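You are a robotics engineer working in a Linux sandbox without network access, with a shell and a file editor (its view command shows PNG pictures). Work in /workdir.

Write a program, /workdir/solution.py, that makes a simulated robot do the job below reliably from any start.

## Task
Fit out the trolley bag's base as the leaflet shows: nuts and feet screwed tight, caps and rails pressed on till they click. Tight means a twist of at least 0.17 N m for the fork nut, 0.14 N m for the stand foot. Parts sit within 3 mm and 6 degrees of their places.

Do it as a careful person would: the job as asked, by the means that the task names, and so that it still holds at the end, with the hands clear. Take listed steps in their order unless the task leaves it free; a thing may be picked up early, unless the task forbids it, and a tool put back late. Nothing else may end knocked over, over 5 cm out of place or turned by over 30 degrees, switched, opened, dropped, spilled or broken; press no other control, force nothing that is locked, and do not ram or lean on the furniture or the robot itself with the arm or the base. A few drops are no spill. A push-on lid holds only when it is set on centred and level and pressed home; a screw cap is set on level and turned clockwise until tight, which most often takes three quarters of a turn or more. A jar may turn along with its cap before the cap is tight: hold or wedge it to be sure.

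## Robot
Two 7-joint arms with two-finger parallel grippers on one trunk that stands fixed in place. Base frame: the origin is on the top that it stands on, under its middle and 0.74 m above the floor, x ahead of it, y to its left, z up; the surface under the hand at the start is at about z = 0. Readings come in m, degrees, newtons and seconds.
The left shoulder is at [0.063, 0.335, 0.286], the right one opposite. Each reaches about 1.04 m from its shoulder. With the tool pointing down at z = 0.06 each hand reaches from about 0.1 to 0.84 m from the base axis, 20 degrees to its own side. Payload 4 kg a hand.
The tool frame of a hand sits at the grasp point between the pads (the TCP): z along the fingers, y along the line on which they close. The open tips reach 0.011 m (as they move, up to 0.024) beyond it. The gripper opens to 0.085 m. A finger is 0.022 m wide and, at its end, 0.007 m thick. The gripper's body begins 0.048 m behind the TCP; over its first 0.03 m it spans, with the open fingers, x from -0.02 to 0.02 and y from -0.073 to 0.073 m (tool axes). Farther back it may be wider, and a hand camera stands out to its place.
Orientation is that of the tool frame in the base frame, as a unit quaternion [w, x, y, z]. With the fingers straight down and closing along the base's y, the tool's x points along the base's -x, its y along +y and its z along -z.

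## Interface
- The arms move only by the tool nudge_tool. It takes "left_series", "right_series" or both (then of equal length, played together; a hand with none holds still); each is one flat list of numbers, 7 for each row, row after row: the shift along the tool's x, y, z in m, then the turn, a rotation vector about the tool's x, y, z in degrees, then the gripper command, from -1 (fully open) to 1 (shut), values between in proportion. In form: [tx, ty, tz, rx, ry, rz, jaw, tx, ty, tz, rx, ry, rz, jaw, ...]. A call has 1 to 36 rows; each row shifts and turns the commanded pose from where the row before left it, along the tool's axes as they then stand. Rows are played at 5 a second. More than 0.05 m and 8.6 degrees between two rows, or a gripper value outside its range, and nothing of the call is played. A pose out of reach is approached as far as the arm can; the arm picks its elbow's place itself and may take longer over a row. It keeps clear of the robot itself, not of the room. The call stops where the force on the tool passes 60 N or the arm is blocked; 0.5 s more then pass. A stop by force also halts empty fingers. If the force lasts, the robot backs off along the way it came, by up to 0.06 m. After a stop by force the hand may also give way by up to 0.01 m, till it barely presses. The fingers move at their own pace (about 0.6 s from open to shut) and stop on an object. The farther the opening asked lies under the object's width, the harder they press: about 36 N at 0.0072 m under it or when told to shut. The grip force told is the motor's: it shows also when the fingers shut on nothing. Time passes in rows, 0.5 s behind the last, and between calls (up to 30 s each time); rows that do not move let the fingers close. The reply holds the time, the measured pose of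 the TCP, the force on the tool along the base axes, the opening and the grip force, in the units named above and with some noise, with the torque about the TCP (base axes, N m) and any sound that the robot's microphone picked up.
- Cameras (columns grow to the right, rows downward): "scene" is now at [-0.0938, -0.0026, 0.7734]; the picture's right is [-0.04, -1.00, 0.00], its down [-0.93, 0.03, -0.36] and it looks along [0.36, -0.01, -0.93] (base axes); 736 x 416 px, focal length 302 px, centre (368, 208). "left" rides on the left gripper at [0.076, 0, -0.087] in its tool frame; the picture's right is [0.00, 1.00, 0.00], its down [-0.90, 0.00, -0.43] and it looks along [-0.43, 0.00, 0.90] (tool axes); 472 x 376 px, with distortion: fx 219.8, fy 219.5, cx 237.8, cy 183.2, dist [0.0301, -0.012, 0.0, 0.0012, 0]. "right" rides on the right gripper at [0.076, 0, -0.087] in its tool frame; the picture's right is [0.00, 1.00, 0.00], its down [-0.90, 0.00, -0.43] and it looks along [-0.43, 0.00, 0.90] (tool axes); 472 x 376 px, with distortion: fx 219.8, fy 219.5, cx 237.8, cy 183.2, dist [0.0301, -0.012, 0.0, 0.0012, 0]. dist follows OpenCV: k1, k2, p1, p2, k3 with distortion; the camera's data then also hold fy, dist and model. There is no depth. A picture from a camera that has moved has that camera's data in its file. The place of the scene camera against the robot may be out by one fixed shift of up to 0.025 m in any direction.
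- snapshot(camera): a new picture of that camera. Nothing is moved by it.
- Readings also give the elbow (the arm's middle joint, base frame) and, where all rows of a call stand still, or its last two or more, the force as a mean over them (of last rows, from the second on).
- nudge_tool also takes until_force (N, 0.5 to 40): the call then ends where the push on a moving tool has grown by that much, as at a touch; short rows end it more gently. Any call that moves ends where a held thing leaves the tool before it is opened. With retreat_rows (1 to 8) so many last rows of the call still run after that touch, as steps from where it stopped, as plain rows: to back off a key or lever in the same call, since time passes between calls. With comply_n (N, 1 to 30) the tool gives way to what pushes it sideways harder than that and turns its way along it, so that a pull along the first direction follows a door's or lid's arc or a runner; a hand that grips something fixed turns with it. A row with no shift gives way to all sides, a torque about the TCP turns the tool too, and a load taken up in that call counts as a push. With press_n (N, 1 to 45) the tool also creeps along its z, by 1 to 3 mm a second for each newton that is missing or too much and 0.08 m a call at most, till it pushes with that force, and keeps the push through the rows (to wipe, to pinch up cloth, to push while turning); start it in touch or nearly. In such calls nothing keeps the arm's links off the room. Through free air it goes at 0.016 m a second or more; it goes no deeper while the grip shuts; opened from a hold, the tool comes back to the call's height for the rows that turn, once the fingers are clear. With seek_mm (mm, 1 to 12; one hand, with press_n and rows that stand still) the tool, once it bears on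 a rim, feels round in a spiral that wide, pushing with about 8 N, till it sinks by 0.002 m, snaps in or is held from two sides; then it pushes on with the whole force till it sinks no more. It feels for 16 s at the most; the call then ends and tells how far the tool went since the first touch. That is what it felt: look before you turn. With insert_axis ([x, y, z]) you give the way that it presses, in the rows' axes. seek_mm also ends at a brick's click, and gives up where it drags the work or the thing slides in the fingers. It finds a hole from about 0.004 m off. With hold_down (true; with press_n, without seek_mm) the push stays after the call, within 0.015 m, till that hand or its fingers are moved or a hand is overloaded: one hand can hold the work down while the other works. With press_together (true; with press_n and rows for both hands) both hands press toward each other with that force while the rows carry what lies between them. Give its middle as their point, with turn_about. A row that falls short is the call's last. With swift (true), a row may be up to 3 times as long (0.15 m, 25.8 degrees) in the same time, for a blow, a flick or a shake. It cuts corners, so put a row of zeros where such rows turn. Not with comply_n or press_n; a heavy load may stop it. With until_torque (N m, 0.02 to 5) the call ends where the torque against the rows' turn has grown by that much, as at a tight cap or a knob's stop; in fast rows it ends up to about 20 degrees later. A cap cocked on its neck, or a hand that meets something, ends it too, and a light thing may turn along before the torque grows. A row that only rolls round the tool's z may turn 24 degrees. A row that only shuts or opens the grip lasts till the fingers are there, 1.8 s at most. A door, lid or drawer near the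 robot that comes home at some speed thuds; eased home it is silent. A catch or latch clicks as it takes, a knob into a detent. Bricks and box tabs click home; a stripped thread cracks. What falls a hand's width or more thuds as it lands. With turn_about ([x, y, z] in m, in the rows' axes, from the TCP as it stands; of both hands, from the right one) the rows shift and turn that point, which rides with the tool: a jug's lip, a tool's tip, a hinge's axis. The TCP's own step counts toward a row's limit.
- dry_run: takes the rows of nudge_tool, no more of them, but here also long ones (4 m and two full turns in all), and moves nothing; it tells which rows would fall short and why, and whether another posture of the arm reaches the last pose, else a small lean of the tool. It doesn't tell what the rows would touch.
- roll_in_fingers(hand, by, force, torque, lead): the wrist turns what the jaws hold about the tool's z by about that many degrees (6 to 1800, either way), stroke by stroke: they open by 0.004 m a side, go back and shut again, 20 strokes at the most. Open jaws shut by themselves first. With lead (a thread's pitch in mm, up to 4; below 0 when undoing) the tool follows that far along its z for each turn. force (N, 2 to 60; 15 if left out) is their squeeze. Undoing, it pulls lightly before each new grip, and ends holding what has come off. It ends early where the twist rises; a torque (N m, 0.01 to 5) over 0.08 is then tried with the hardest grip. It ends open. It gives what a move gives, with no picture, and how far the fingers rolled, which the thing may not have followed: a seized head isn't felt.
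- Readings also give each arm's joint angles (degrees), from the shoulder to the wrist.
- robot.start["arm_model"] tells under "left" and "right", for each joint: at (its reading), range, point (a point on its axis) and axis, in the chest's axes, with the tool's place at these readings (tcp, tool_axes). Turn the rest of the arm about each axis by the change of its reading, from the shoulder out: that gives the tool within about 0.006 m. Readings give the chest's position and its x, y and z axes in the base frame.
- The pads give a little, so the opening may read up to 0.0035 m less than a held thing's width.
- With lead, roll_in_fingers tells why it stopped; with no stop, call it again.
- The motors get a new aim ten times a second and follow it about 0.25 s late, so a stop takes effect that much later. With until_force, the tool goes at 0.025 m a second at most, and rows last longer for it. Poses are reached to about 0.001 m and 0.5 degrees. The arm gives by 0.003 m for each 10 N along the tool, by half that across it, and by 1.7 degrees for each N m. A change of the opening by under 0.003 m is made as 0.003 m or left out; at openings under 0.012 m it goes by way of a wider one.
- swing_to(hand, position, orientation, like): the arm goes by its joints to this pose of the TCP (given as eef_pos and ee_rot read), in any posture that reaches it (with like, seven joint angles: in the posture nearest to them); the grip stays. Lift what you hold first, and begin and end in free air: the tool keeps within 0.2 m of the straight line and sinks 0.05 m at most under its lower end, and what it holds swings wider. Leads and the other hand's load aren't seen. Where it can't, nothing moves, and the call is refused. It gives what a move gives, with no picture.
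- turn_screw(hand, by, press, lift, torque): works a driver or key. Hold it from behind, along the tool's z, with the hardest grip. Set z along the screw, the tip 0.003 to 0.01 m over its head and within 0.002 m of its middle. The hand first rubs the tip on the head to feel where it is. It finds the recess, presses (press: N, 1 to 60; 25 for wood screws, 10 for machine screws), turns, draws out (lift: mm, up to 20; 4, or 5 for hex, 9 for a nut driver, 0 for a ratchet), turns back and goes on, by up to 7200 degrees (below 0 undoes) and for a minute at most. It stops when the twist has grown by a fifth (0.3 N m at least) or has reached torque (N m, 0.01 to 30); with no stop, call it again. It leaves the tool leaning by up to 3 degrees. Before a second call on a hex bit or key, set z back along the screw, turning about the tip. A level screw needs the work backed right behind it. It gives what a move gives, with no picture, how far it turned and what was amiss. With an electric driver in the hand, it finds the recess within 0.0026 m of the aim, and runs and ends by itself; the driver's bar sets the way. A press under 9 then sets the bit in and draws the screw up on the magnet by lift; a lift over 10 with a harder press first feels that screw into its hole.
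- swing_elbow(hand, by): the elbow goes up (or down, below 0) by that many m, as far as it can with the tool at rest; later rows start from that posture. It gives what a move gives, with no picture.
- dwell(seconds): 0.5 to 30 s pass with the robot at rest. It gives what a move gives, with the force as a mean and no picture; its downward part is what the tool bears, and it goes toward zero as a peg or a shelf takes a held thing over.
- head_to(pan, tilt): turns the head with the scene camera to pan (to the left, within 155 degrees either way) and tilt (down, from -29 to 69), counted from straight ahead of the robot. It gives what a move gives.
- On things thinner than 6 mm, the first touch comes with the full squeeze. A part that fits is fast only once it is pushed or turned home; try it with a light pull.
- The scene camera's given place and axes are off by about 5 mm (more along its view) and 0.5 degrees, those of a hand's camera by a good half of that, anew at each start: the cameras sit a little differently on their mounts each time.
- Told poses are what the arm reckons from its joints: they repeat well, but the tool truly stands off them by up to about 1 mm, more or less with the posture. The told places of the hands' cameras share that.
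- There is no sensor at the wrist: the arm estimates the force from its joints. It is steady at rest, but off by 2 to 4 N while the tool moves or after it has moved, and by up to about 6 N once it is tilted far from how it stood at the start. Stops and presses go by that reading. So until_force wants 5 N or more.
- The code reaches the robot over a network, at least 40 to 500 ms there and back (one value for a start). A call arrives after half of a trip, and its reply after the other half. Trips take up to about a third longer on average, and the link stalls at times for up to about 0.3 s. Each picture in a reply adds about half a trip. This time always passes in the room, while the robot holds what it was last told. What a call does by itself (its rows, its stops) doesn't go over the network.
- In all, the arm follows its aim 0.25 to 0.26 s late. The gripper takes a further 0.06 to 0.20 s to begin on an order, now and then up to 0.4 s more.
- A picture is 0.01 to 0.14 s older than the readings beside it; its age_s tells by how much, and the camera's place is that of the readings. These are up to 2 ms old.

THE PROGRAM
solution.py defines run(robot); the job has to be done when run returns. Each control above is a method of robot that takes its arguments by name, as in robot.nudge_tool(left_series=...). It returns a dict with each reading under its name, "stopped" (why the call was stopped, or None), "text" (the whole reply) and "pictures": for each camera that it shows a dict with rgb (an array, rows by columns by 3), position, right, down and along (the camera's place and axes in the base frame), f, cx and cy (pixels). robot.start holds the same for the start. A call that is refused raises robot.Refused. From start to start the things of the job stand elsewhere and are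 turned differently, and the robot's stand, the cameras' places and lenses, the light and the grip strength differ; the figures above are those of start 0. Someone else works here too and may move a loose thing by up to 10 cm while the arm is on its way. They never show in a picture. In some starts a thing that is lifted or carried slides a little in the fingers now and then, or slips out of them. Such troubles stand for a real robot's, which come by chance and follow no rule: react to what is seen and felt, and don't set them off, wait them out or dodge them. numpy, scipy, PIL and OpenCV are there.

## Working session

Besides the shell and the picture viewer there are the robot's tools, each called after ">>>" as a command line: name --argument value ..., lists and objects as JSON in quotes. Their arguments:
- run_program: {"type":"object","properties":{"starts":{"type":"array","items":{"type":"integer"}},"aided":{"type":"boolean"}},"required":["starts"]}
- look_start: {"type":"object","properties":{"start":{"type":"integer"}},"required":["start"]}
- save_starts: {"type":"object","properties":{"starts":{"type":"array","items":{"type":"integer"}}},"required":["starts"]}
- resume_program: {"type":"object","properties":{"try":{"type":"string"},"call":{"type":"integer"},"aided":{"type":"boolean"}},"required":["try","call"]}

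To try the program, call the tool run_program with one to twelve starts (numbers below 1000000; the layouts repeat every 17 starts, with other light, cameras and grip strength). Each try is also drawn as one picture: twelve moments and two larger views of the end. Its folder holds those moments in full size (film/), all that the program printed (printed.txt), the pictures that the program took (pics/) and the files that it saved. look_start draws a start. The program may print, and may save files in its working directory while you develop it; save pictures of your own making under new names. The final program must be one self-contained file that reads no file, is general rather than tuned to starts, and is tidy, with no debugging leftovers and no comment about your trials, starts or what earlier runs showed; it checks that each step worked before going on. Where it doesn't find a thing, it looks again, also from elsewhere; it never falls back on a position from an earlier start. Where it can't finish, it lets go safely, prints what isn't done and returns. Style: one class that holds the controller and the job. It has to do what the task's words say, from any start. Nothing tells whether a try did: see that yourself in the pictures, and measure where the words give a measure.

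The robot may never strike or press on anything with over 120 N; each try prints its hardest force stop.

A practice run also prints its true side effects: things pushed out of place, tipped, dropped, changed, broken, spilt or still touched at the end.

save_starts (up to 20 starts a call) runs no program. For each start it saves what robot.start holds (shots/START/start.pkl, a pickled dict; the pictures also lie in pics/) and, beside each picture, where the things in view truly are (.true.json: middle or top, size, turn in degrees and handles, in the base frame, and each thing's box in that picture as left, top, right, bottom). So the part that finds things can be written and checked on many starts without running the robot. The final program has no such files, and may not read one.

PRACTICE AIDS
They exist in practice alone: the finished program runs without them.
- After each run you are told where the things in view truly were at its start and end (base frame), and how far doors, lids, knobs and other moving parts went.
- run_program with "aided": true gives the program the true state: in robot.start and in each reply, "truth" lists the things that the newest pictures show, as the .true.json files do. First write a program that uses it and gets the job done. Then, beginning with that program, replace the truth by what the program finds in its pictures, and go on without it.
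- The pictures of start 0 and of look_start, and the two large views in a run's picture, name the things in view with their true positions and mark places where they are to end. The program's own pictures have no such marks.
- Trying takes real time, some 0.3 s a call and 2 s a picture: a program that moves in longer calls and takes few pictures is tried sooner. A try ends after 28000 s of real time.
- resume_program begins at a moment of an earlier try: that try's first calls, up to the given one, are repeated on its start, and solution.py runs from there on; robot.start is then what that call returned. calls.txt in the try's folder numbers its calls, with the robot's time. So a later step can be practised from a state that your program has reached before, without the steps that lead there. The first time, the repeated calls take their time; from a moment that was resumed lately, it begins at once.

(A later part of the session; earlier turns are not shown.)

>>> run_program --starts '[2,3,4,5,6,8,10,11,12,13,15,16]' --aided true

```text
start 2: the program ran to its end; ended at 162 s after 93 calls; force stops 0; side effects: none; picture: runs/014_start2/film.png
truly, at the start (base frame, m): grab handle middle [0.368, -0.463, 0.026], turned 99.0 degrees; wheel fork middle [0.437, 0.155, 0.033], turned -90.0 degrees; trolley wheel middle [0.455, 0.085, 0.037], turned 18.0 degrees; axle pin middle [0.32, 0.208, 0.027], turned -180.0 degrees; wheel fork middle [0.467, -0.35, 0.033], turned 93.0 degrees; trolley wheel middle [0.455, -0.245, 0.037], turned 18.0 degrees; axle pin middle [0.321, -0.367, 0.027], turned 0.0 degrees; fork nut middle [0.057, 0.094, 0.008], turned -14.0 degrees; axle cap middle [0.267, 0.23, 0.026], turned 180.0 degrees; skid rail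 middle [0.395, 0.289, 0.018], turned -98.0 degrees; stand foot middle [0.295, 0.364, 0.016], turned 171.0 degrees; handle cap middle [0.119, 0.184, 0.007], turned 82.0 degrees; fork nut middle [0.217, -0.417, 0.017], turned 113.0 degrees; axle cap middle [0.267, -0.39, 0.026], turned 0.0 degrees; skid rail middle [0.398, 0.227, 0.018], turned 97.0 degrees; stand foot middle [0.233, -0.321, 0.04], turned 66.0 degrees
truly, at the end (base frame, m): grab handle middle [0.368, -0.463, 0.026], turned 99.0 degrees; wheel fork middle [0.437, 0.155, 0.033], turned -90.0 degrees; trolley wheel middle [0.455, 0.085, 0.037], turned 18.0 degrees; axle pin middle [0.32, 0.208, 0.027], turned -180.0 degrees; wheel fork middle [0.467, -0.35, 0.033], turned 93.0 degrees; trolley wheel middle [0.455, -0.245, 0.037], turned 18.0 degrees; axle pin middle [0.321, -0.367, 0.027], turned 0.0 degrees; fork nut middle [0.057, 0.094, 0.008], turned -14.0 degrees; axle cap middle [0.267, 0.23, 0.026], turned 180.0 degrees; skid rail middle [0.395, 0.289, 0.018], turned -98.0 degrees; stand foot middle [0.295, 0.364, 0.016], turned 171.0 degrees; handle cap middle [0.119, 0.184, 0.007], turned 82.0 degrees; fork nut middle [0.217, -0.417, 0.017], turned 113.0 degrees; axle cap middle [0.267, -0.39, 0.026], turned 0.0 degrees; skid rail middle [0.398, 0.227, 0.018], turned 97.0 degrees; stand foot middle [0.233, -0.321, 0.04], turned 66.0 degrees
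.  -29.   -8.    8. -223.] off 3.0
  swing 5.0 [ 96.  15. -10.   9.   1. -25. -57.] off 1.0
snap right_cal0 61.4
  swing 3.6 [ 12. -12.  -3.  29.  25. -24.  54.] off 4.0
snap right_cal1 65.0
  swing 7.0 [-14.  11.   2. -27. -15.  30. 122.] off 2.0
snap right_cal2 72.0
  swing 4.0 [-67. -25.   2.  18. -14.  -8. -32.] off 1.0
snap right_sur0 76.0
  swing 7.0 [ 34.  -8.   0.   5.  -4.  19. 117.] off 1.0
snap right_sur1 83.0
  swing 3.4 [-35.   2.  53.  -6.  16.   1.  20.] off 2.0
snap right_sur2 86.4
  swing 3.5 [ -3.  35. -53. -21.  -8. -18. -38.] off 0.0
snap part0_a 89.9
snap part0_b 91.2
part 0 grab handle [0.368, -0.463, 0.026] 8 right
  swing 2.0 [-18.  -3.  -3.   5. -13.  10.  24.] off 3.0
snap part1_a 94.2
snap part1_b 95.5
part 1 fork nut [0.217, -0.417, 0.017] 0 right
  swing 3.1 [ 49.  18.  -2. -42.  13.  11. -30.] off 1.0
snap part2_a 99.9
snap part2_b 101.1
part 2 wheel fork [0.467, -0.35, 0.033] 0 right
  swing 1.5 [ -6. -17.  -2.  14. -12.  13.  11.] off 2.0
snap part3_a 103.7
snap part3_b 104.9
part 3 stand foot [0.233, -0.321, 0.04] 0 right
  swing 5.1 [ 65.  42.  -2. -90.  13.  35. -46.] off 0.0
snap part4_a 110.0
snap part4_b 111.2
part 4 trolley wheel [0.455, 0.085, 0.037] 90 right
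  swing 6.2 [  37.   -3.   -1.    7.    4.   10. -100.] off 1.0
snap part5_a 117.4
snap part5_b 118.7
part 5 fork nut [0.057, 0.094, 0.008] 0 right
  swing 2.7 [-44.   7.   4. -24.  -4.   2. -11.] off 1.0
snap part6_a 122.6
snap part6_b 124.0
part 6 wheel fork [0.437, 0.155, 0.033] 0 right
  swing 2.0 [ 23. -14.  -2.  28.   2. -14.   5.] off 1.0
snap part7_a 127.1
snap part7_b 128.4
part 7 handle cap [0.119, 0.184, 0.007] 0 right
  swing 2.0 [-25.   5.   1. -14.  -1.  10.  -4.] off 1.0
snap part8_a 131.6
snap part8_b 132.9
part 8 axle pin [0.32, 0.208, 0.027] 90 right
  swing 1.4 [-12.   4.  -0. -11.   0.   7.  11.] off 1.0
snap part9_a 135.3
snap part9_b 136.5
part 9 skid rail [0.398, 0.227, 0.018] 0 right
  swing 1.8 [  4. -14.  -1.  25.   0. -11.  -5.] off 1.0
snap part10_a 139.7
snap part10_b 141.0
part 10 axle cap [0.267, 0.23, 0.026] 90 right
  swing 1.6 [-10.   7.   2. -18.  -2.  11. -18.] off 1.0
snap part11_a 143.6
snap part11_b 144.9
part 11 skid rail [0.395, 0.289, 0.018] 0 right
  swing 7.1 [ -9. -74.  96.  78.   9. -12. -23.] off 8.0
  swing 2.9 [ 32.   8.  -4.  25.   0. -33. -43.] off 0.0
snap part12_a 156.3
snap part12_b 157.6
part 12 stand foot [0.295, 0.364, 0.016] 93 left
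  swing 3.2 [-32.  -5.  10. -37.  -0.  42.  49.] off 8.0
cpu 7.438775495

start 3: the program crashed; ended at 75 s after 28 calls; force stops 0; side effects: none; picture: runs/014_start3/film.png
truly, at the start (base frame, m): grab handle middle [0.367, -0.009, 0.026], turned -94.0 degrees; wheel fork middle [0.464, 0.484, 0.033], turned -24.0 degrees; trolley wheel middle [0.455, 0.385, 0.037], turned -17.0 degrees; axle pin middle [0.32, 0.508, 0.027], turned -180.0 degrees; wheel fork middle [0.345, -0.241, 0.024], turned 100.0 degrees; trolley wheel middle [0.455, 0.055, 0.037], turned -17.0 degrees; axle pin middle [0.32, -0.068, 0.027], turned 0.0 degrees; fork nut middle [0.244, 0.469, 0.017], turned -54.0 degrees; axle cap middle [0.267, 0.53, 0.026], turned 180.0 degrees; skid rail middle [0.415, 0.599, 0.018], turned 144.0 degrees; fork nut middle [0.131, -0.143, 0.008], turned 21.0 degrees; axle cap middle [0.267, -0.09, 0.026], turned 0.0 degrees; skid rail middle [0.522, 0.605, 0.009], turned -162.0 degrees; stand foot middle [0.184, 0.037, 0.04], turned 47.0 degrees; handle cap middle [0.192, -0.049, 0.016], turned -36.0 degrees; trolley pan middle [0.29, 0.22, 0.034], turned -90.0 degrees
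truly, at the end (base frame, m): grab handle middle [0.367, -0.009, 0.026], turned -94.0 degrees; wheel fork middle [0.464, 0.484, 0.033], turned -24.0 degrees; trolley wheel middle [0.455, 0.385, 0.037], turned -17.0 degrees; axle pin middle [0.32, 0.508, 0.027], turned -180.0 degrees; wheel fork middle [0.345, -0.241, 0.024], turned 100.0 degrees; trolley wheel middle [0.455, 0.055, 0.037], turned -17.0 degrees; axle pin middle [0.32, -0.068, 0.027], turned 0.0 degrees; fork nut middle [0.244, 0.469, 0.017], turned -54.0 degrees; axle cap middle [0.267, 0.53, 0.026], turned 180.0 degrees; skid rail middle [0.415, 0.599, 0.018], turned 144.0 degrees; stand foot middle [0.109, 0.474, 0.016], turned -97.0 degrees; handle cap middle [0.117, 0.431, 0.007], turned 57.0 degrees; fork nut middle [0.131, -0.143, 0.008], turned 21.0 degrees; axle cap middle [0.267, -0.09, 0.026], turned 0.0 degrees; skid rail middle [0.522, 0.605, 0.009], turned -162.0 degrees; stand foot middle [0.184, 0.037, 0.04], turned 47.0 degrees
pan [0.297 0.244 0.037]
  swing 4.9 [-39.  -5. -18.  10.   3.  -6.  81.] off 9.0
  swing 11.1 [ -88.  -19.    9.   28.    1.   -8. -202.] off 13.0
snap scene 16.0
  swing 4.1 [ 66.   3. -13.  26.   1. -29. -60.] off 4.0
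snap left_cal0 20.1
  swing 2.4 [29. -0. -2. 13. 23. -8. 11.] off 6.0
snap left_cal1 22.5
  swing 9.4 [-31.  -1.   2. -13. -14.  14. 165.] off 4.0
snap left_cal2 31.9
  swing 4.0 [-43.  -4.  21.  -6. -12.  -6. -38.] off 17.0
snap left_sur0 35.9
  swing 2.7 [-18.  -7. -17.   8.   5.  29.  -1.] off 0.0
snap left_sur1 38.6
  swing 1.5 [-2.  3.  3. -2.  2. -0.  4.] off 3.0
snap left_sur2 40.1
  swing 5.2 [ -2.   6.   4. -26.  -5.   1. -82.] off 8.0
  swing 5.9 [109.  50. -12. -54.   0.   4. -54.] off 1.0
snap right_cal0 51.2
  swing 4.8 [  5. -19.  -2.  47.  15. -39.  74.] off 1.0
snap right_cal1 56.0
  swing 6.4 [ -7.  17.  -2. -44.  -4.  43. 104.] off 3.0
snap right_cal2 62.4
  swing 3.6 [-51. -32.   2.  48. -21. -20.  50.] off 1.0
snap right_sur0 66.0
  swing 3.4 [ 49.  -4.   2.   6.  -1.  -5. -16.] off 0.0
snap right_sur1 69.4
  swing 5.3 [-83. -30.  52.  26.  19.   9.  65.] off 2.0
snap right_sur2 74.7
Traceback (most recent call last):
  File "solution.py", line 682, in run
    d.parts=[Bag(kind=FOOT,pose=shift(*t['centre'][:2],t['foot_top_z'][1]-0.062)) for t in d.truth.values()]
                                                       ~^^^^^^^^^^^^^^
KeyError: 'foot_top_z'

start 4: the program ran to its end; ended at 196 s after 104 calls; force stops 0; side effects: none; picture: runs/014_start4/film.png
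truly, at the start (base frame, m): grab handle middle [0.324, -0.228, 0.023], turned 19.0 degrees; wheel fork middle [0.357, 0.437, 0.033], turned 83.0 degrees; trolley wheel middle [0.405, 0.335, 0.037], turned -48.0 degrees; axle pin middle [0.27, 0.458, 0.027], turned -180.0 degrees; wheel fork middle [0.436, -0.134, 0.033], turned 0.0 degrees; trolley wheel middle [0.405, 0.005, 0.037], turned -48.0 degrees; axle pin middle [0.271, -0.117, 0.027], turned 0.0 degrees; fork nut middle [0.012, 0.405, 0.008], turned 176.0 degrees; axle cap middle [0.217, 0.48, 0.026], turned 180.0 degrees; skid rail middle [0.444, 0.536, 0.018], turned 176.0 degrees; handle cap middle [0.203, 0.41, 0.016], turned -116.0 degrees; fork nut middle [0.006, -0.12, 0.008], turned -143.0 degrees; axle cap middle [0.217, -0.14, 0.026], turned 0.0 degrees; skid rail middle [0.385, 0.547, 0.018], turned -16.0 degrees; stand foot middle [0.208, -0.089, 0.04], turned 95.0 degrees; handle cap middle [0.055, -0.138, 0.007], turned -97.0 degrees
truly, at the end (base frame, m): grab handle middle [0.324, -0.228, 0.023], turned 19.0 degrees; wheel fork middle [0.357, 0.437, 0.033], turned 83.0 degrees; trolley wheel middle [0.405, 0.335, 0.037], turned -48.0 degrees; axle pin middle [0.27, 0.458, 0.027], turned -180.0 degrees; wheel fork middle [0.436, -0.134, 0.033], turned 0.0 degrees; trolley wheel middle [0.405, 0.005, 0.037], turned -48.0 degrees; axle pin middle [0.271, -0.117, 0.027], turned 0.0 degrees; fork nut middle [0.012, 0.405, 0.008], turned 176.0 degrees; axle cap middle [0.217, 0.48, 0.026], turned 180.0 degrees; skid rail middle [0.444, 0.536, 0.018], turned 176.0 degrees; stand foot middle [0.161, 0.468, 0.04], turned 120.0 degrees; handle cap middle [0.203, 0.41, 0.016], turned -116.0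 degrees; fork nut middle [0.006, -0.12, 0.008], turned -143.0 degrees; axle cap middle [0.217, -0.14, 0.026], turned 0.0 degrees; skid rail middle [0.385, 0.547, 0.018], turned -16.0 degrees; stand foot middle [0.208, -0.089, 0.04], turned 95.0 degrees
.3
  swing 6.6 [ -9.  14.  -0. -36.  -9.  38. 109.] off 1.0
snap right_cal2 71.9
  swing 4.2 [-38. -49.   1.  55.  -8. -23. -60.] off 0.0
snap right_sur0 76.1
  swing 4.5 [ 20.  10. -10.  -8. -12.   3.  67.] off 10.0
snap right_sur1 80.6
  swing 4.8 [-78.  -6.  12.   7.  19.  23. -39.] off 2.0
snap right_sur2 85.4
  swing 2.9 [ 28.  15.  -4.  -1.  -9. -32. -21.] off 1.0
snap part0_a 88.3
snap part0_b 89.8
part 0 grab handle [0.324, -0.228, 0.023] 11 right
  swing 3.7 [-55. -10.  18. -30.  -3.  40. -53.] off 13.0
  swing 7.0 [126.  34. -28. -24.  14.  -8. -11.] off 2.0
snap part1_a 102.7
snap part1_b 104.3
part 1 handle cap [0.055, -0.138, 0.007] 0 left
  swing 3.4 [-25.  23.  22. -59. -15.  33.  -7.] off 0.0
snap part2_a 109.3
snap part2_b 110.8
part 2 wheel fork [0.436, -0.134, 0.033] 0 left
  swing 5.0 [-44. -35.   2.  43.   0.  -8.  83.] off 3.0
  swing 5.7 [-7.  0. -8. -0.  1.  0. 89.] off 5.0
  swing 10.2 [   8.   -0.    9.    0.   -1.    0. -179.] off 4.0
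stuck the left hand finds no clear way
  swing 4.3 [ 64.  26.  -5. -11.   1. -15.  14.] off 0.0
snap part4_a 139.7
snap part4_b 141.2
part 4 stand foot [0.208, -0.089, 0.04] 0 left
  swing 4.2 [-66.  -8.   2.   2.  -1.   6.   8.] off 1.0
snap part5_a 145.4
snap part5_b 146.8
part 5 trolley wheel [0.405, 0.335, 0.037] 90 left
  swing 5.2 [-91.   0.  -1.  11.  -2.  19.  62.] off 0.0
snap part6_a 152.8
snap part6_b 154.2
part 6 fork nut [0.012, 0.405, 0.008] 0 left
  swing 5.0 [93. -6. -9. -2. -3. -7. -9.] off 2.0
snap part7_a 160.6
snap part7_b 162.0
part 7 handle cap [0.203, 0.41, 0.016] 0 left
  swing 2.2 [  9.  -1.  -5. -14.  -4.   0. -11.] off 1.0
snap part8_a 165.6
snap part8_b 167.7
part 8 wheel fork [0.357, 0.437, 0.033] 0 left
  swing 1.6 [  4. -14.  -2.  11.   1.   2.  -6.] off 1.0
snap part9_a 170.5
snap part9_b 171.9
part 9 axle pin [0.27, 0.458, 0.027] 90 left
  swing 2.3 [ -2.  -3.  -1.  -9.   0.  26. -30.] off 5.0
snap part10_a 176.1
snap part10_b 177.7
part 10 stand foot [0.161, 0.468, 0.04] 0 left
  swing 2.2 [ 15. -10.  -9.   3.  -2.  -8. -22.] off 2.0
snap part11_a 179.9
snap part11_b 181.5
part 11 axle cap [0.217, 0.48, 0.026] 90 left
  swing 2.8 [ 19.  24.  -6. -42.   1.  18. -26.] off 0.0
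snap part12_a 185.5
snap part12_b 186.9
part 12 skid rail [0.444, 0.536, 0.018] 0 left
  swing 1.1 [ 5. -5. -0.  6.  0. -1. -5.] off 0.0
snap part13_a 189.4
snap part13_b 190.9
part 13 skid rail [0.385, 0.547, 0.018] 0 left
  swing 4.3 [-11. -22.   5. -12.   0.  33. -67.] off 6.0
cpu 7.956203897

start 5: the program ran to its end; ended at 182 s after 96 calls; force stops 0; side effects: none; picture: runs/014_start5/film.png
truly, at the start (base frame, m): grab handle middle [0.287, -0.386, 0.023], turned -41.0 degrees; wheel fork middle [0.492, 0.301, 0.033], turned -23.0 degrees; trolley wheel middle [0.455, 0.185, 0.037], turned -86.0 degrees; axle pin middle [0.32, 0.308, 0.027], turned -180.0 degrees; wheel fork middle [0.469, -0.306, 0.033], turned -28.0 degrees; trolley wheel middle [0.455, -0.145, 0.037], turned -86.0 degrees; axle pin middle [0.32, -0.268, 0.027], turned 0.0 degrees; fork nut middle [0.166, 0.402, 0.012], turned 104.0 degrees; axle cap middle [0.267, 0.33, 0.026], turned 180.0 degrees; skid rail middle [0.512, 0.389, 0.016], turned 108.0 degrees; stand foot middle [0.137, 0.233, 0.031], turned 18.0 degrees; handle cap middle [0.292, 0.203, 0.016], turned 89.0 degrees; fork nut middle [0.102, -0.25, 0.008], turned -90.0 degrees; axle cap middle [0.267, -0.29, 0.026], turned 0.0 degrees; skid rail middle [0.375, 0.35, 0.018], turned -158.0 degrees; stand foot middle [0.123, -0.106, 0.031], turned -24.0 degrees
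truly, at the end (base frame, m): grab handle middle [0.287, -0.386, 0.023], turned -41.0 degrees; wheel fork middle [0.492, 0.301, 0.033], turned -23.0 degrees; trolley wheel middle [0.455, 0.185, 0.037], turned -86.0 degrees; axle pin middle [0.32, 0.308, 0.027], turned -180.0 degrees; wheel fork middle [0.469, -0.306, 0.033], turned -28.0 degrees; trolley wheel middle [0.455, -0.145, 0.037], turned -86.0 degrees; axle pin middle [0.32, -0.268, 0.027], turned 0.0 degrees; fork nut middle [0.166, 0.402, 0.012], turned 104.0 degrees; axle cap middle [0.267, 0.33, 0.026], turned 180.0 degrees; skid rail middle [0.512, 0.389, 0.016], turned 108.0 degrees; stand foot middle [0.137, 0.233, 0.031], turned 18.0 degrees; handle cap middle [0.292, 0.203, 0.016], turned 89.0 degrees; fork nut middle [0.102, -0.25, 0.008], turned -90.0 degrees; axle cap middle [0.267, -0.29, 0.026], turned 0.0 degrees; skid rail middle [0.375, 0.35, 0.018], turned -158.0 degrees; stand foot middle [0.123, -0.106, 0.031], turned -24.0 degrees
swing 4.1 [  8. -12.  -3.  31.  24. -27.  60.] off 3.0
snap right_cal1 69.1
  swing 6.8 [-11.  11.   1. -30. -13.  33. 116.] off 2.0
snap right_cal2 75.9
  swing 4.4 [-48. -36.   4.  32.  -7. -12. -64.] off 1.0
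snap right_sur0 80.3
  swing 3.5 [ 49. -18.  -2.   9.  -8.  10.  43.] off 1.0
snap right_sur1 83.8
  swing 5.0 [-85.  22.   3. -10.  14.  16.  -9.] off 2.0
snap right_sur2 88.8
  swing 3.1 [  1.  16.  -1.  -3.  -9. -32.  39.] off 1.0
snap part0_a 91.9
snap part0_b 93.5
part 0 grab handle [0.287, -0.386, 0.023] 7 right
  swing 2.8 [ 13.  22.  -1. -46.   0.  24.  16.] off 2.0
snap part1_a 97.5
snap part1_b 98.9
part 1 wheel fork [0.469, -0.306, 0.033] 0 right
  swing 7.5 [ -45.  -24.   10.   -8.   -2.   31. -131.] off 7.0
  swing 5.8 [114.  36. -11. -13. -17. -19.  -2.] off 0.0
snap part2_a 113.4
snap part2_b 114.8
part 2 fork nut [0.102, -0.25, 0.008] 0 left
  swing 3.2 [-17.  -6. -46.  14.  47.   1. -11.] off 1.0
snap part3_a 119.3
snap part3_b 120.7
part 3 stand foot [0.123, -0.106, 0.031] 0 left
  swing 3.2 [-28.  -8.  44. -12. -32.   6.  26.] off 0.0
snap part4_a 123.9
snap part4_b 125.3
part 4 trolley wheel [0.455, 0.185, 0.037] 90 left
  swing 2.0 [ 18. -13.  -1.  19.   0.  -6.  11.] off 1.0
snap part5_a 127.3
snap part5_b 128.8
part 5 handle cap [0.292, 0.203, 0.016] 0 left
  swing 4.3 [-73.  -8.   6. -33.  -0.  41. -34.] off 6.0
  swing 6.9 [130.  32.  -8. -19.   1. -13. -71.] off 1.0
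snap part6_a 141.5
snap part6_b 142.8
part 6 stand foot [0.137, 0.233, 0.031] 0 right
  swing 7.0 [-121.  -42.   11.   26.   -0.   16.   66.] off 11.0
  swing 3.2 [ 53.  28.  -7. -10.   0. -18.  22.] off 1.0
snap part7_a 153.0
snap part7_b 154.5
part 7 wheel fork [0.492, 0.301, 0.033] 0 left
  swing 1.9 [ 14. -19.  -1.  24.   0.  -6.  15.] off 1.0
snap part8_a 157.6
snap part8_b 158.9
part 8 axle pin [0.32, 0.308, 0.027] 90 left
  swing 1.8 [  3.   6.  -2. -12.  -4.  20.  -2.] off 0.0
snap part9_a 162.0
snap part9_b 163.5
part 9 axle cap [0.267, 0.33, 0.026] 90 left
  swing 1.5 [ 10.  -0.  -2.  -6.   2.  -9. -13.] off 1.0
snap part10_a 166.1
snap part10_b 167.4
part 10 skid rail [0.375, 0.35, 0.018] 0 left
  swing 2.0 [  3.  14.  -2. -28.   1.  15.  -6.] off 1.0
snap part11_a 170.8
snap part11_b 172.2
part 11 skid rail [0.512, 0.389, 0.016] 10 left
  swing 1.9 [-18.  -6.  -1.  22.  -6.  14.  -9.] off 0.0
snap part12_a 175.3
snap part12_b 176.6
part 12 fork nut [0.166, 0.402, 0.012] 44 left
  swing 4.4 [ -8. -19.   5. -28.   1.  17. -70.] off 9.0
cpu 7.358567835

start 6: the program ran to its end; ended at 206 s after 98 calls; force stops 0; side effects: none; picture: runs/014_start6/film.png
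truly, at the start (base frame, m): grab handle middle [0.437, -0.332, 0.026], turned 171.0 degrees; wheel fork middle [0.438, 0.261, 0.033], turned -74.0 degrees; trolley wheel middle [0.455, 0.185, 0.037], turned -126.0 degrees; axle pin middle [0.32, 0.308, 0.027], turned -180.0 degrees; wheel fork middle [0.45, -0.228, 0.033], turned -141.0 degrees; trolley wheel middle [0.455, -0.145, 0.037], turned -126.0 degrees; axle pin middle [0.321, -0.267, 0.027], turned 0.0 degrees; fork nut middle [0.283, 0.391, 0.017], turned -105.0 degrees; axle cap middle [0.267, 0.33, 0.026], turned 180.0 degrees; skid rail middle [0.481, 0.381, 0.018], turned -52.0 degrees; stand foot middle [0.075, 0.185, 0.031], turned -85.0 degrees; handle cap middle [0.204, 0.292, 0.016], turned 2.0 degrees; fork nut middle [0.16, -0.289, 0.012], turned 87.0 degrees; axle cap middle [0.267, -0.29, 0.026], turned 0.0 degrees; skid rail middle [0.44, 0.315, 0.018], turned -90.0 degrees; stand foot middle [0.124, -0.1, 0.031], turned -172.0 degrees
truly, at the end (base frame, m): grab handle middle [0.437, -0.332, 0.026], turned 171.0 degrees; wheel fork middle [0.438, 0.261, 0.033], turned -74.0 degrees; trolley wheel middle [0.455, 0.185, 0.037], turned -126.0 degrees; axle pin middle [0.32, 0.308, 0.027], turned -180.0 degrees; wheel fork middle [0.45, -0.228, 0.033], turned -141.0 degrees; trolley wheel middle [0.455, -0.145, 0.037], turned -126.0 degrees; axle pin middle [0.321, -0.267, 0.027], turned 0.0 degrees; fork nut middle [0.283, 0.391, 0.017], turned -105.0 degrees; axle cap middle [0.267, 0.33, 0.026], turned 180.0 degrees; skid rail middle [0.481, 0.381, 0.018], turned -52.0 degrees; stand foot middle [0.075, 0.185, 0.031], turned -85.0 degrees; handle cap middle [0.204, 0.292, 0.016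], turned 2.0 degrees; fork nut middle [0.16, -0.289, 0.012], turned 87.0 degrees; axle cap middle [0.267, -0.29, 0.026], turned 0.0 degrees; skid rail middle [0.44, 0.315, 0.018], turned -90.0 degrees; stand foot middle [0.124, -0.1, 0.031], turned -172.0 degrees
13.  33. 116.] off 4.0
snap right_cal2 75.6
  swing 4.2 [-51. -35.   5.  30.  -9. -11. -58.] off 1.0
snap right_sur0 79.8
  swing 6.1 [ 30.  -9.  -1.   5. -13.  12.  95.] off 0.0
snap right_sur1 85.9
  swing 4.7 [-52.   6.  54.  -8.  19.   6.  66.] off 3.0
snap right_sur2 90.6
  swing 3.8 [ 21.  41. -51. -27. -10. -17. -30.] off 2.0
snap part0_a 94.4
snap part0_b 96.0
part 0 grab handle [0.437, -0.332, 0.026] 0 right
  swing 10.9 [ -43.  -20.    7.  -15.    1.   35. -198.] off 8.0
  swing 6.2 [107.  51. -13. -48.  -9.   7.  25.] off 1.0
snap part1_a 114.4
snap part1_b 115.9
part 1 fork nut [0.16, -0.289, 0.012] 90 left
  swing 2.2 [-24. -10.   2.  10.  10. -10.  24.] off 0.0
snap part2_a 119.5
snap part2_b 121.3
part 2 wheel fork [0.45, -0.228, 0.033] 0 left
  swing 3.6 [ 16. -36.  -2.  62.   1. -26.  42.] off 2.0
snap part3_a 126.1
snap part3_b 127.6
part 3 stand foot [0.124, -0.1, 0.031] 0 left
  swing 6.6 [-122.  -26.   12.   -3.   -2.   29.  -69.] off 9.0
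  swing 6.7 [124.  25. -10.  -6.   2. -19.  22.] off 2.0
snap part4_a 142.1
snap part4_b 143.6
part 4 stand foot [0.075, 0.185, 0.031] 0 right
  swing 2.7 [-39.   8.   2. -26.  -2.  18.  12.] off 0.0
snap part5_a 147.5
snap part5_b 148.9
part 5 trolley wheel [0.455, 0.185, 0.037] 90 right
  swing 1.7 [ 1. -2. -0. -5. -0.  7. -1.] off 0.0
snap part6_a 150.6
snap part6_b 152.1
part 6 wheel fork [0.438, 0.261, 0.033] 0 right
  swing 2.8 [ 14. -21.  -2.  43.   2. -22.  15.] off 1.0
snap part7_a 156.2
snap part7_b 157.6
part 7 handle cap [0.204, 0.292, 0.016] 0 right
  swing 1.6 [-15.   2.  -0.  -9.   0.   7.  14.] off 1.0
snap part8_a 160.7
snap part8_b 163.0
part 8 axle pin [0.32, 0.308, 0.027] 90 right
  swing 5.2 [-15. -70.  98.  69.   6.  -6. -46.] off 8.0
  swing 3.1 [ 52.  24.  -8.   4.   1. -28.  23.] off 0.0
snap part9_a 173.3
snap part9_b 174.8
part 9 skid rail [0.44, 0.315, 0.018] 0 left
  swing 3.2 [-46. -20.   6. -14.  -0.  35. -30.] off 7.0
  swing 5.7 [ 15.  61. -98. -55.  -7.   1.  46.] off 1.0
snap part10_a 185.2
snap part10_b 186.7
part 10 axle cap [0.267, 0.33, 0.026] 90 right
  swing 4.8 [-49. -59.  81.  71.  -5.  -7. -26.] off 5.0
  swing 3.0 [ 38.  31.  -6. -10.   0. -22. -20.] off 1.0
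snap part11_a 195.9
snap part11_b 197.3
part 11 skid rail [0.481, 0.381, 0.018] 0 left
  swing 1.8 [-13. -15.   0.  21.   0.  -6. -17.] off 2.0
snap part12_a 200.6
snap part12_b 202.1
part 12 fork nut [0.283, 0.391, 0.017] 0 left
  swing 3.0 [-27.  -4.   8. -38.  -0.  43.  42.] off 10.0
cpu 7.249309363

start 8: the program ran to its end; ended at 232 s after 101 calls; force stops 0; side effects: none; picture: runs/014_start8/film.png
truly, at the start (base frame, m): grab handle middle [0.377, -0.271, 0.025], turned 97.0 degrees; wheel fork middle [0.437, 0.355, 0.033], turned -90.0 degrees; trolley wheel middle [0.455, 0.285, 0.037], turned -61.0 degrees; axle pin middle [0.32, 0.408, 0.027], turned -180.0 degrees; wheel fork middle [0.458, -0.118, 0.033], turned -90.0 degrees; trolley wheel middle [0.455, -0.045, 0.037], turned -62.0 degrees; axle pin middle [0.32, -0.168, 0.027], turned 0.0 degrees; fork nut middle [0.151, 0.299, 0.008], turned 98.0 degrees; axle cap middle [0.267, 0.43, 0.026], turned 180.0 degrees; skid rail middle [0.395, 0.487, 0.018], turned 133.0 degrees; stand foot middle [0.132, 0.373, 0.016], turned -90.0 degrees; handle cap middle [0.231, 0.512, 0.008], turned 175.0 degrees; fork nut middle [0.134, -0.212, 0.008], turned 150.0 degrees; axle cap middle [0.267, -0.19, 0.026], turned 0.0 degrees; skid rail middle [0.44, 0.415, 0.018], turned -90.0 degrees; stand foot middle [0.252, -0.075, 0.04], turned 130.0 degrees
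truly, at the end (base frame, m): grab handle middle [0.377, -0.271, 0.025], turned 97.0 degrees; wheel fork middle [0.437, 0.355, 0.033], turned -90.0 degrees; trolley wheel middle [0.455, 0.285, 0.037], turned -61.0 degrees; axle pin middle [0.32, 0.408, 0.027], turned -180.0 degrees; wheel fork middle [0.458, -0.118, 0.033], turned -90.0 degrees; trolley wheel middle [0.455, -0.045, 0.037], turned -62.0 degrees; axle pin middle [0.32, -0.168, 0.027], turned 0.0 degrees; fork nut middle [0.151, 0.299, 0.008], turned 98.0 degrees; axle cap middle [0.267, 0.43, 0.026], turned 180.0 degrees; skid rail middle [0.395, 0.487, 0.018], turned 133.0 degrees; stand foot middle [0.132, 0.373, 0.016], turned -90.0 degrees; handle cap middle [0.231, 0.512, 0.008], turned 175.0 degrees; fork nut middle [0.134, -0.212, 0.008], turned 150.0 degrees; axle cap middle [0.267, -0.19, 0.026], turned 0.0 degrees; skid rail middle [0.44, 0.415, 0.018], turned -90.0 degrees; stand foot middle [0.252, -0.075, 0.04], turned 130.0 degrees
cal2 81.4
  swing 4.3 [-49. -42.   4.  44. -13. -18. -36.] off 2.0
snap right_sur0 85.7
  swing 4.5 [40.  0. -3.  0. -8.  5. 51.] off 2.0
snap right_sur1 90.2
  swing 6.3 [-72.  -5.  55.  -1.  19.  15.  86.] off 2.0
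snap right_sur2 96.5
  swing 4.5 [ 36.  32. -51. -15.  -9. -21. -14.] off 3.0
snap part0_a 101.0
snap part0_b 103.1
part 0 grab handle [0.377, -0.271, 0.025] 7 right
  swing 12.1 [ -53.  -15.    7.  -24.    1.   38. -217.] off 10.0
  swing 7.8 [114.  43. -12. -31.  -1. -12. -73.] off 2.0
snap part1_a 125.0
snap part1_b 127.1
part 1 fork nut [0.134, -0.212, 0.008] 0 left
  swing 1.7 [ 10.  -1.  -1.   2.   1.  -0. -11.] off 1.0
snap part2_a 130.9
snap part2_b 132.8
part 2 handle cap [0.033, -0.209, 0.007] 0 left
  swing 3.2 [-40.  18.  32. -30. -25.  18.  31.] off 2.0
snap part3_a 140.9
snap part3_b 143.1
part 3 wheel fork [0.458, -0.118, 0.033] 0 left
  swing 2.6 [ -4. -18. -32.  18.  26.  -6.   3.] off 1.0
snap part4_a 147.7
snap part4_b 149.9
part 4 stand foot [0.252, -0.075, 0.04] 0 left
  swing 4.8 [-63.  -4.   2.  -5.  -1.   9.   6.] off 3.0
snap part5_a 154.7
snap part5_b 156.8
part 5 trolley wheel [0.455, 0.285, 0.037] 90 left
  swing 5.2 [-51. -22.   6. -11.   1.  33.  63.] off 9.0
  swing 6.1 [111.  59. -11. -62.  -7.  16.  35.] off 1.0
snap part6_a 168.1
snap part6_b 170.2
part 6 fork nut [0.151, 0.299, 0.008] 0 right
  swing 6.3 [-50. -66.  84.  75.   4. -16. -23.] off 6.0
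  swing 2.9 [ 39.  24.  -7.  -3.  -0. -21. -23.] off 2.0
snap part7_a 179.4
snap part7_b 181.5
part 7 wheel fork [0.437, 0.355, 0.033] 0 left
  swing 5.4 [-19.  -3.  -1.  14.  -7.  18.  83.] off 1.0
snap part8_a 188.9
snap part8_b 191.2
part 8 stand foot [0.132, 0.373, 0.016] 93 left
  swing 2.5 [ 28.  -9.  -6.  -5.   2. -15.  -6.] off 1.0
snap part9_a 195.7
snap part9_b 197.8
part 9 axle pin [0.32, 0.408, 0.027] 90 left
  swing 2.1 [ 13.  11.  -2. -21.   1.  10. -16.] off 0.0
snap part10_a 201.8
snap part10_b 204.1
part 10 skid rail [0.44, 0.415, 0.018] 0 left
  swing 2.3 [  3. -22.  -2.  26.   0.  -3.  -5.] off 1.0
snap part11_a 208.5
snap part11_b 210.8
part 11 axle cap [0.267, 0.43, 0.026] 90 left
  swing 2.1 [  7.  12.  -6. -22.   1.  10. -13.] off 1.0
snap part12_a 214.8
snap part12_b 216.9
part 12 skid rail [0.395, 0.487, 0.018] 0 left
  swing 2.2 [ -6. -18.   2.  25.   0.  -6.   7.] off 3.0
snap part13_a 221.3
snap part13_b 223.4
part 13 handle cap [0.231, 0.512, 0.008] 90 left
  swing 6.7 [   4.   -7.    8.  -35.    0.   42. -110.] off 12.0
cpu 7.351292978

start 10: the program ran to its end; ended at 210 s after 96 calls; force stops 0; side effects: none; picture: runs/014_start10/film.png
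truly, at the start (base frame, m): grab handle middle [0.469, -0.377, 0.024], turned 102.0 degrees; wheel fork middle [0.309, 0.242, 0.033], turned -92.0 degrees; trolley wheel middle [0.455, 0.185, 0.037], turned -8.0 degrees; axle pin middle [0.32, 0.308, 0.027], turned -180.0 degrees; wheel fork middle [0.437, -0.215, 0.033], turned -90.0 degrees; trolley wheel middle [0.455, -0.145, 0.037], turned -8.0 degrees; axle pin middle [0.321, -0.267, 0.027], turned 0.0 degrees; fork nut middle [0.291, 0.387, 0.017], turned -120.0 degrees; axle cap middle [0.267, 0.33, 0.026], turned 180.0 degrees; skid rail middle [0.351, 0.406, 0.017], turned -165.0 degrees; stand foot middle [0.189, 0.358, 0.04], turned 163.0 degrees; handle cap middle [0.158, 0.285, 0.008], turned -60.0 degrees; fork nut middle [0.205, -0.342, 0.017], turned 118.0 degrees; axle cap middle [0.267, -0.29, 0.026], turned 0.0 degrees; skid rail middle [0.421, 0.318, 0.018], turned 92.0 degrees; stand foot middle [0.265, -0.237, 0.04], turned 26.0 degrees
truly, at the end (base frame, m): grab handle middle [0.469, -0.377, 0.024], turned 102.0 degrees; wheel fork middle [0.309, 0.242, 0.033], turned -92.0 degrees; trolley wheel middle [0.455, 0.185, 0.037], turned -8.0 degrees; axle pin middle [0.32, 0.308, 0.027], turned -180.0 degrees; wheel fork middle [0.437, -0.215, 0.033], turned -90.0 degrees; trolley wheel middle [0.455, -0.145, 0.037], turned -8.0 degrees; axle pin middle [0.321, -0.267, 0.027], turned 0.0 degrees; fork nut middle [0.291, 0.387, 0.017], turned -120.0 degrees; axle cap middle [0.267, 0.33, 0.026], turned 180.0 degrees; skid rail middle [0.351, 0.406, 0.017], turned -165.0 degrees; stand foot middle [0.189, 0.358, 0.04], turned 163.0 degrees; handle cap middle [0.158, 0.285, 0.008],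 turned -60.0 degrees; fork nut middle [0.205, -0.342, 0.017], turned 118.0 degrees; axle cap middle [0.267, -0.29, 0.026], turned 0.0 degrees; skid rail middle [0.421, 0.318, 0.018], turned 92.0 degrees; stand foot middle [0.265, -0.237, 0.04], turned 26.0 degrees
0. -12.  33. 116.] off 2.0
snap right_cal2 78.7
  swing 4.4 [-54. -34.   2.  30.  -9. -11. -57.] off 0.0
snap right_sur0 83.1
  swing 6.5 [ 32. -10.   2.   6. -12.  14.  95.] off 2.0
snap right_sur1 89.6
  swing 4.8 [-53.   7.  52.  -8.  19.   6.  65.] off 2.0
snap right_sur2 94.4
  swing 4.1 [ 16.  43. -51. -34.  -9. -13. -25.] off 2.0
snap part0_a 98.5
snap part0_b 100.2
part 0 grab handle [0.469, -0.377, 0.024] 7 right
  swing 11.3 [ -34.  -24.   10.   -8.    0.   32. -204.] off 11.0
  swing 6.0 [114.  50. -12. -46.   2.  -4.  18.] off 1.0
snap part1_a 119.4
snap part1_b 121.2
part 1 fork nut [0.205, -0.342, 0.017] 0 left
  swing 1.3 [-4. -8. -0.  7.  0.  1.  3.] off 1.0
snap part2_a 124.3
snap part2_b 126.1
part 2 stand foot [0.265, -0.237, 0.04] 0 left
  swing 2.5 [-17.  -2.   2.  -3.  -2.   6. -11.] off 0.0
snap part3_a 128.6
snap part3_b 130.4
part 3 wheel fork [0.437, -0.215, 0.033] 0 left
  swing 3.0 [-31. -28.  -0.  45.  -0. -17.   1.] off 1.0
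snap part4_a 134.9
snap part4_b 136.8
part 4 trolley wheel [0.455, 0.185, 0.037] 90 left
  swing 2.2 [  6. -15.  -1.  13.   1.   2.  -7.] off 0.0
snap part5_a 139.0
snap part5_b 140.9
part 5 wheel fork [0.309, 0.242, 0.033] 0 left
  swing 4.1 [-62.  -8.   8. -33.   0.  42. -14.] off 9.0
  swing 6.3 [109.  57. -12. -57.  -7.  13.  37.] off 1.0
snap part6_a 152.9
snap part6_b 154.7
part 6 handle cap [0.158, 0.285, 0.008] 86 right
  swing 2.0 [-12. -10.   1.  16.   8. -18.  13.] off 0.0
snap part7_a 158.4
snap part7_b 160.2
part 7 axle pin [0.32, 0.308, 0.027] 90 right
  swing 4.6 [-44. -59.  80.  69.  -4.  -6. -32.] off 6.0
  swing 3.1 [ 46.  24.  -9.   4.   0. -28.  -3.] off 0.0
snap part8_a 169.5
snap part8_b 171.3
part 8 skid rail [0.421, 0.318, 0.018] 0 left
  swing 3.3 [-46. -18.   6. -17.  -1.  36.  -1.] off 6.0
  swing 5.0 [ 46.  47. -81. -47.   5.  -3.  -1.] off 1.0
snap part9_a 181.5
snap part9_b 183.3
part 9 axle cap [0.267, 0.33, 0.026] 90 right
  swing 2.0 [  5. -13.  -0.  17.   0.  -4.  -5.] off 0.0
snap part10_a 186.8
snap part10_b 188.6
part 10 stand foot [0.189, 0.358, 0.04] 0 right
  swing 6.8 [-54. -63.  82.  79.  -4. -12.  10.] off 6.0
  swing 2.9 [ 37.  10.  -8.  27.   1. -37.   7.] off 2.0
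snap part11_a 198.3
snap part11_b 200.1
part 11 fork nut [0.291, 0.387, 0.017] 0 left
  swing 2.0 [  6.  11.  -0. -22.   0.  11.  -7.] off 1.0
snap part12_a 203.9
snap part12_b 205.6
part 12 skid rail [0.351, 0.406, 0.017] 10 left
  swing 3.0 [-29. -12.   6. -27.   0.  40. -18.] off 7.0
cpu 7.137323899

start 11: the program ran to its end; ended at 229 s after 102 calls; force stops 0; side effects: none; picture: runs/014_start11/film.png
truly, at the start (base frame, m): grab handle middle [0.437, -0.24, 0.026], turned -146.0 degrees; wheel fork middle [0.33, 0.469, 0.03], turned 165.0 degrees; trolley wheel middle [0.405, 0.235, 0.037], turned -93.0 degrees; axle pin middle [0.27, 0.358, 0.027], turned -180.0 degrees; wheel fork middle [0.317, -0.321, 0.031], turned -75.0 degrees; trolley wheel middle [0.405, -0.095, 0.037], turned -93.0 degrees; axle pin middle [0.271, -0.217, 0.027], turned 0.0 degrees; fork nut middle [0.205, 0.439, 0.017], turned 125.0 degrees; axle cap middle [0.217, 0.38, 0.026], turned 180.0 degrees; skid rail middle [0.435, 0.448, 0.018], turned -122.0 degrees; stand foot middle [-0.001, 0.425, 0.031], turned -12.0 degrees; handle cap middle [0.222, 0.234, 0.016], turned -133.0 degrees; fork nut middle [0.162, -0.384, 0.008], turned 26.0 degrees; axle cap middle [0.217, -0.24, 0.026], turned 0.0 degrees; skid rail middle [0.454, 0.369, 0.018], turned 109.0 degrees; stand foot middle [0.02, -0.127, 0.031], turned -178.0 degrees
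truly, at the end (base frame, m): grab handle middle [0.437, -0.24, 0.026], turned -146.0 degrees; wheel fork middle [0.33, 0.469, 0.03], turned 165.0 degrees; trolley wheel middle [0.405, 0.235, 0.037], turned -93.0 degrees; axle pin middle [0.27, 0.358, 0.027], turned -180.0 degrees; wheel fork middle [0.317, -0.321, 0.031], turned -75.0 degrees; trolley wheel middle [0.405, -0.095, 0.037], turned -93.0 degrees; axle pin middle [0.271, -0.217, 0.027], turned 0.0 degrees; fork nut middle [0.205, 0.439, 0.017], turned 125.0 degrees; axle cap middle [0.217, 0.38, 0.026], turned 180.0 degrees; skid rail middle [0.435, 0.448, 0.018], turned -122.0 degrees; stand foot middle [-0.001, 0.425, 0.031], turned -12.0 degrees; handle cap middle [0.222, 0.234, 0.016], turned -133.0 degrees; fork nut middle [0.162, -0.384, 0.008], turned 26.0 degrees; axle cap middle [0.217, -0.24, 0.026], turned 0.0 degrees; skid rail middle [0.454, 0.369, 0.018], turned 109.0 degrees; stand foot middle [0.02, -0.127, 0.031], turned -178.0 degrees
3.  34. 115.] off 0.0
snap right_cal2 88.1
  swing 4.4 [-63. -43.   1.  39. -14. -11. -27.] off 1.0
snap right_sur0 92.5
  swing 3.8 [44.  3. -2. -2. -6.  4. 47.] off 2.0
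snap right_sur1 96.3
  swing 5.7 [-67.  -2.  54.  -4.  19.  12.  81.] off 3.0
snap right_sur2 102.0
  swing 12.7 [ -31.   18.  -48.  -28.   -9.    7. -222.] off 5.0
  swing 4.4 [ 42.   5. -14.  -7.   1.   2.  64.] off 4.0
  swing 6.1 [  73.   53.    5.  -53.  -16.   -5. -102.] off 1.0
snap part0_a 125.2
snap part0_b 126.8
part 0 fork nut [0.162, -0.384, 0.008] 0 left
  swing 1.8 [ -4. -11.  -0.  12.  15.   3.   1.] off 1.0
snap part1_a 130.3
snap part1_b 132.2
part 1 wheel fork [0.317, -0.321, 0.031] 15 left
  swing 2.4 [-12. -18.  -1.  33.   1. -15.  12.] off 1.0
snap part2_a 136.1
snap part2_b 138.1
part 2 grab handle [0.437, -0.24, 0.026] 0 left
  swing 3.9 [ 37. -40.  -4.  62.   2. -23.  51.] off 2.0
snap part3_a 146.2
snap part3_b 147.8
part 3 stand foot [0.02, -0.127, 0.031] 0 left
  swing 7.4 [-132.  -29.   15.    1.   -2.   27.  -26.] off 13.0
  swing 4.5 [49.  5. -7. -7.  1.  2. 64.] off 2.0
  swing 3.8 [ 65.  43.   1. -34.   0.  -9.  34.] off 1.0
snap part4_a 165.1
snap part4_b 167.0
part 4 handle cap [0.222, 0.234, 0.016] 0 right
  swing 2.7 [-21.  14.   2. -39.  -2.  25.  -8.] off 1.0
snap part5_a 171.4
snap part5_b 173.1
part 5 trolley wheel [0.405, 0.235, 0.037] 90 right
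  swing 2.8 [  8. -10.  -1.  19.   0. -24.  -9.] off 0.0
snap part6_a 175.9
snap part6_b 177.6
part 6 axle pin [0.27, 0.358, 0.027] 90 right
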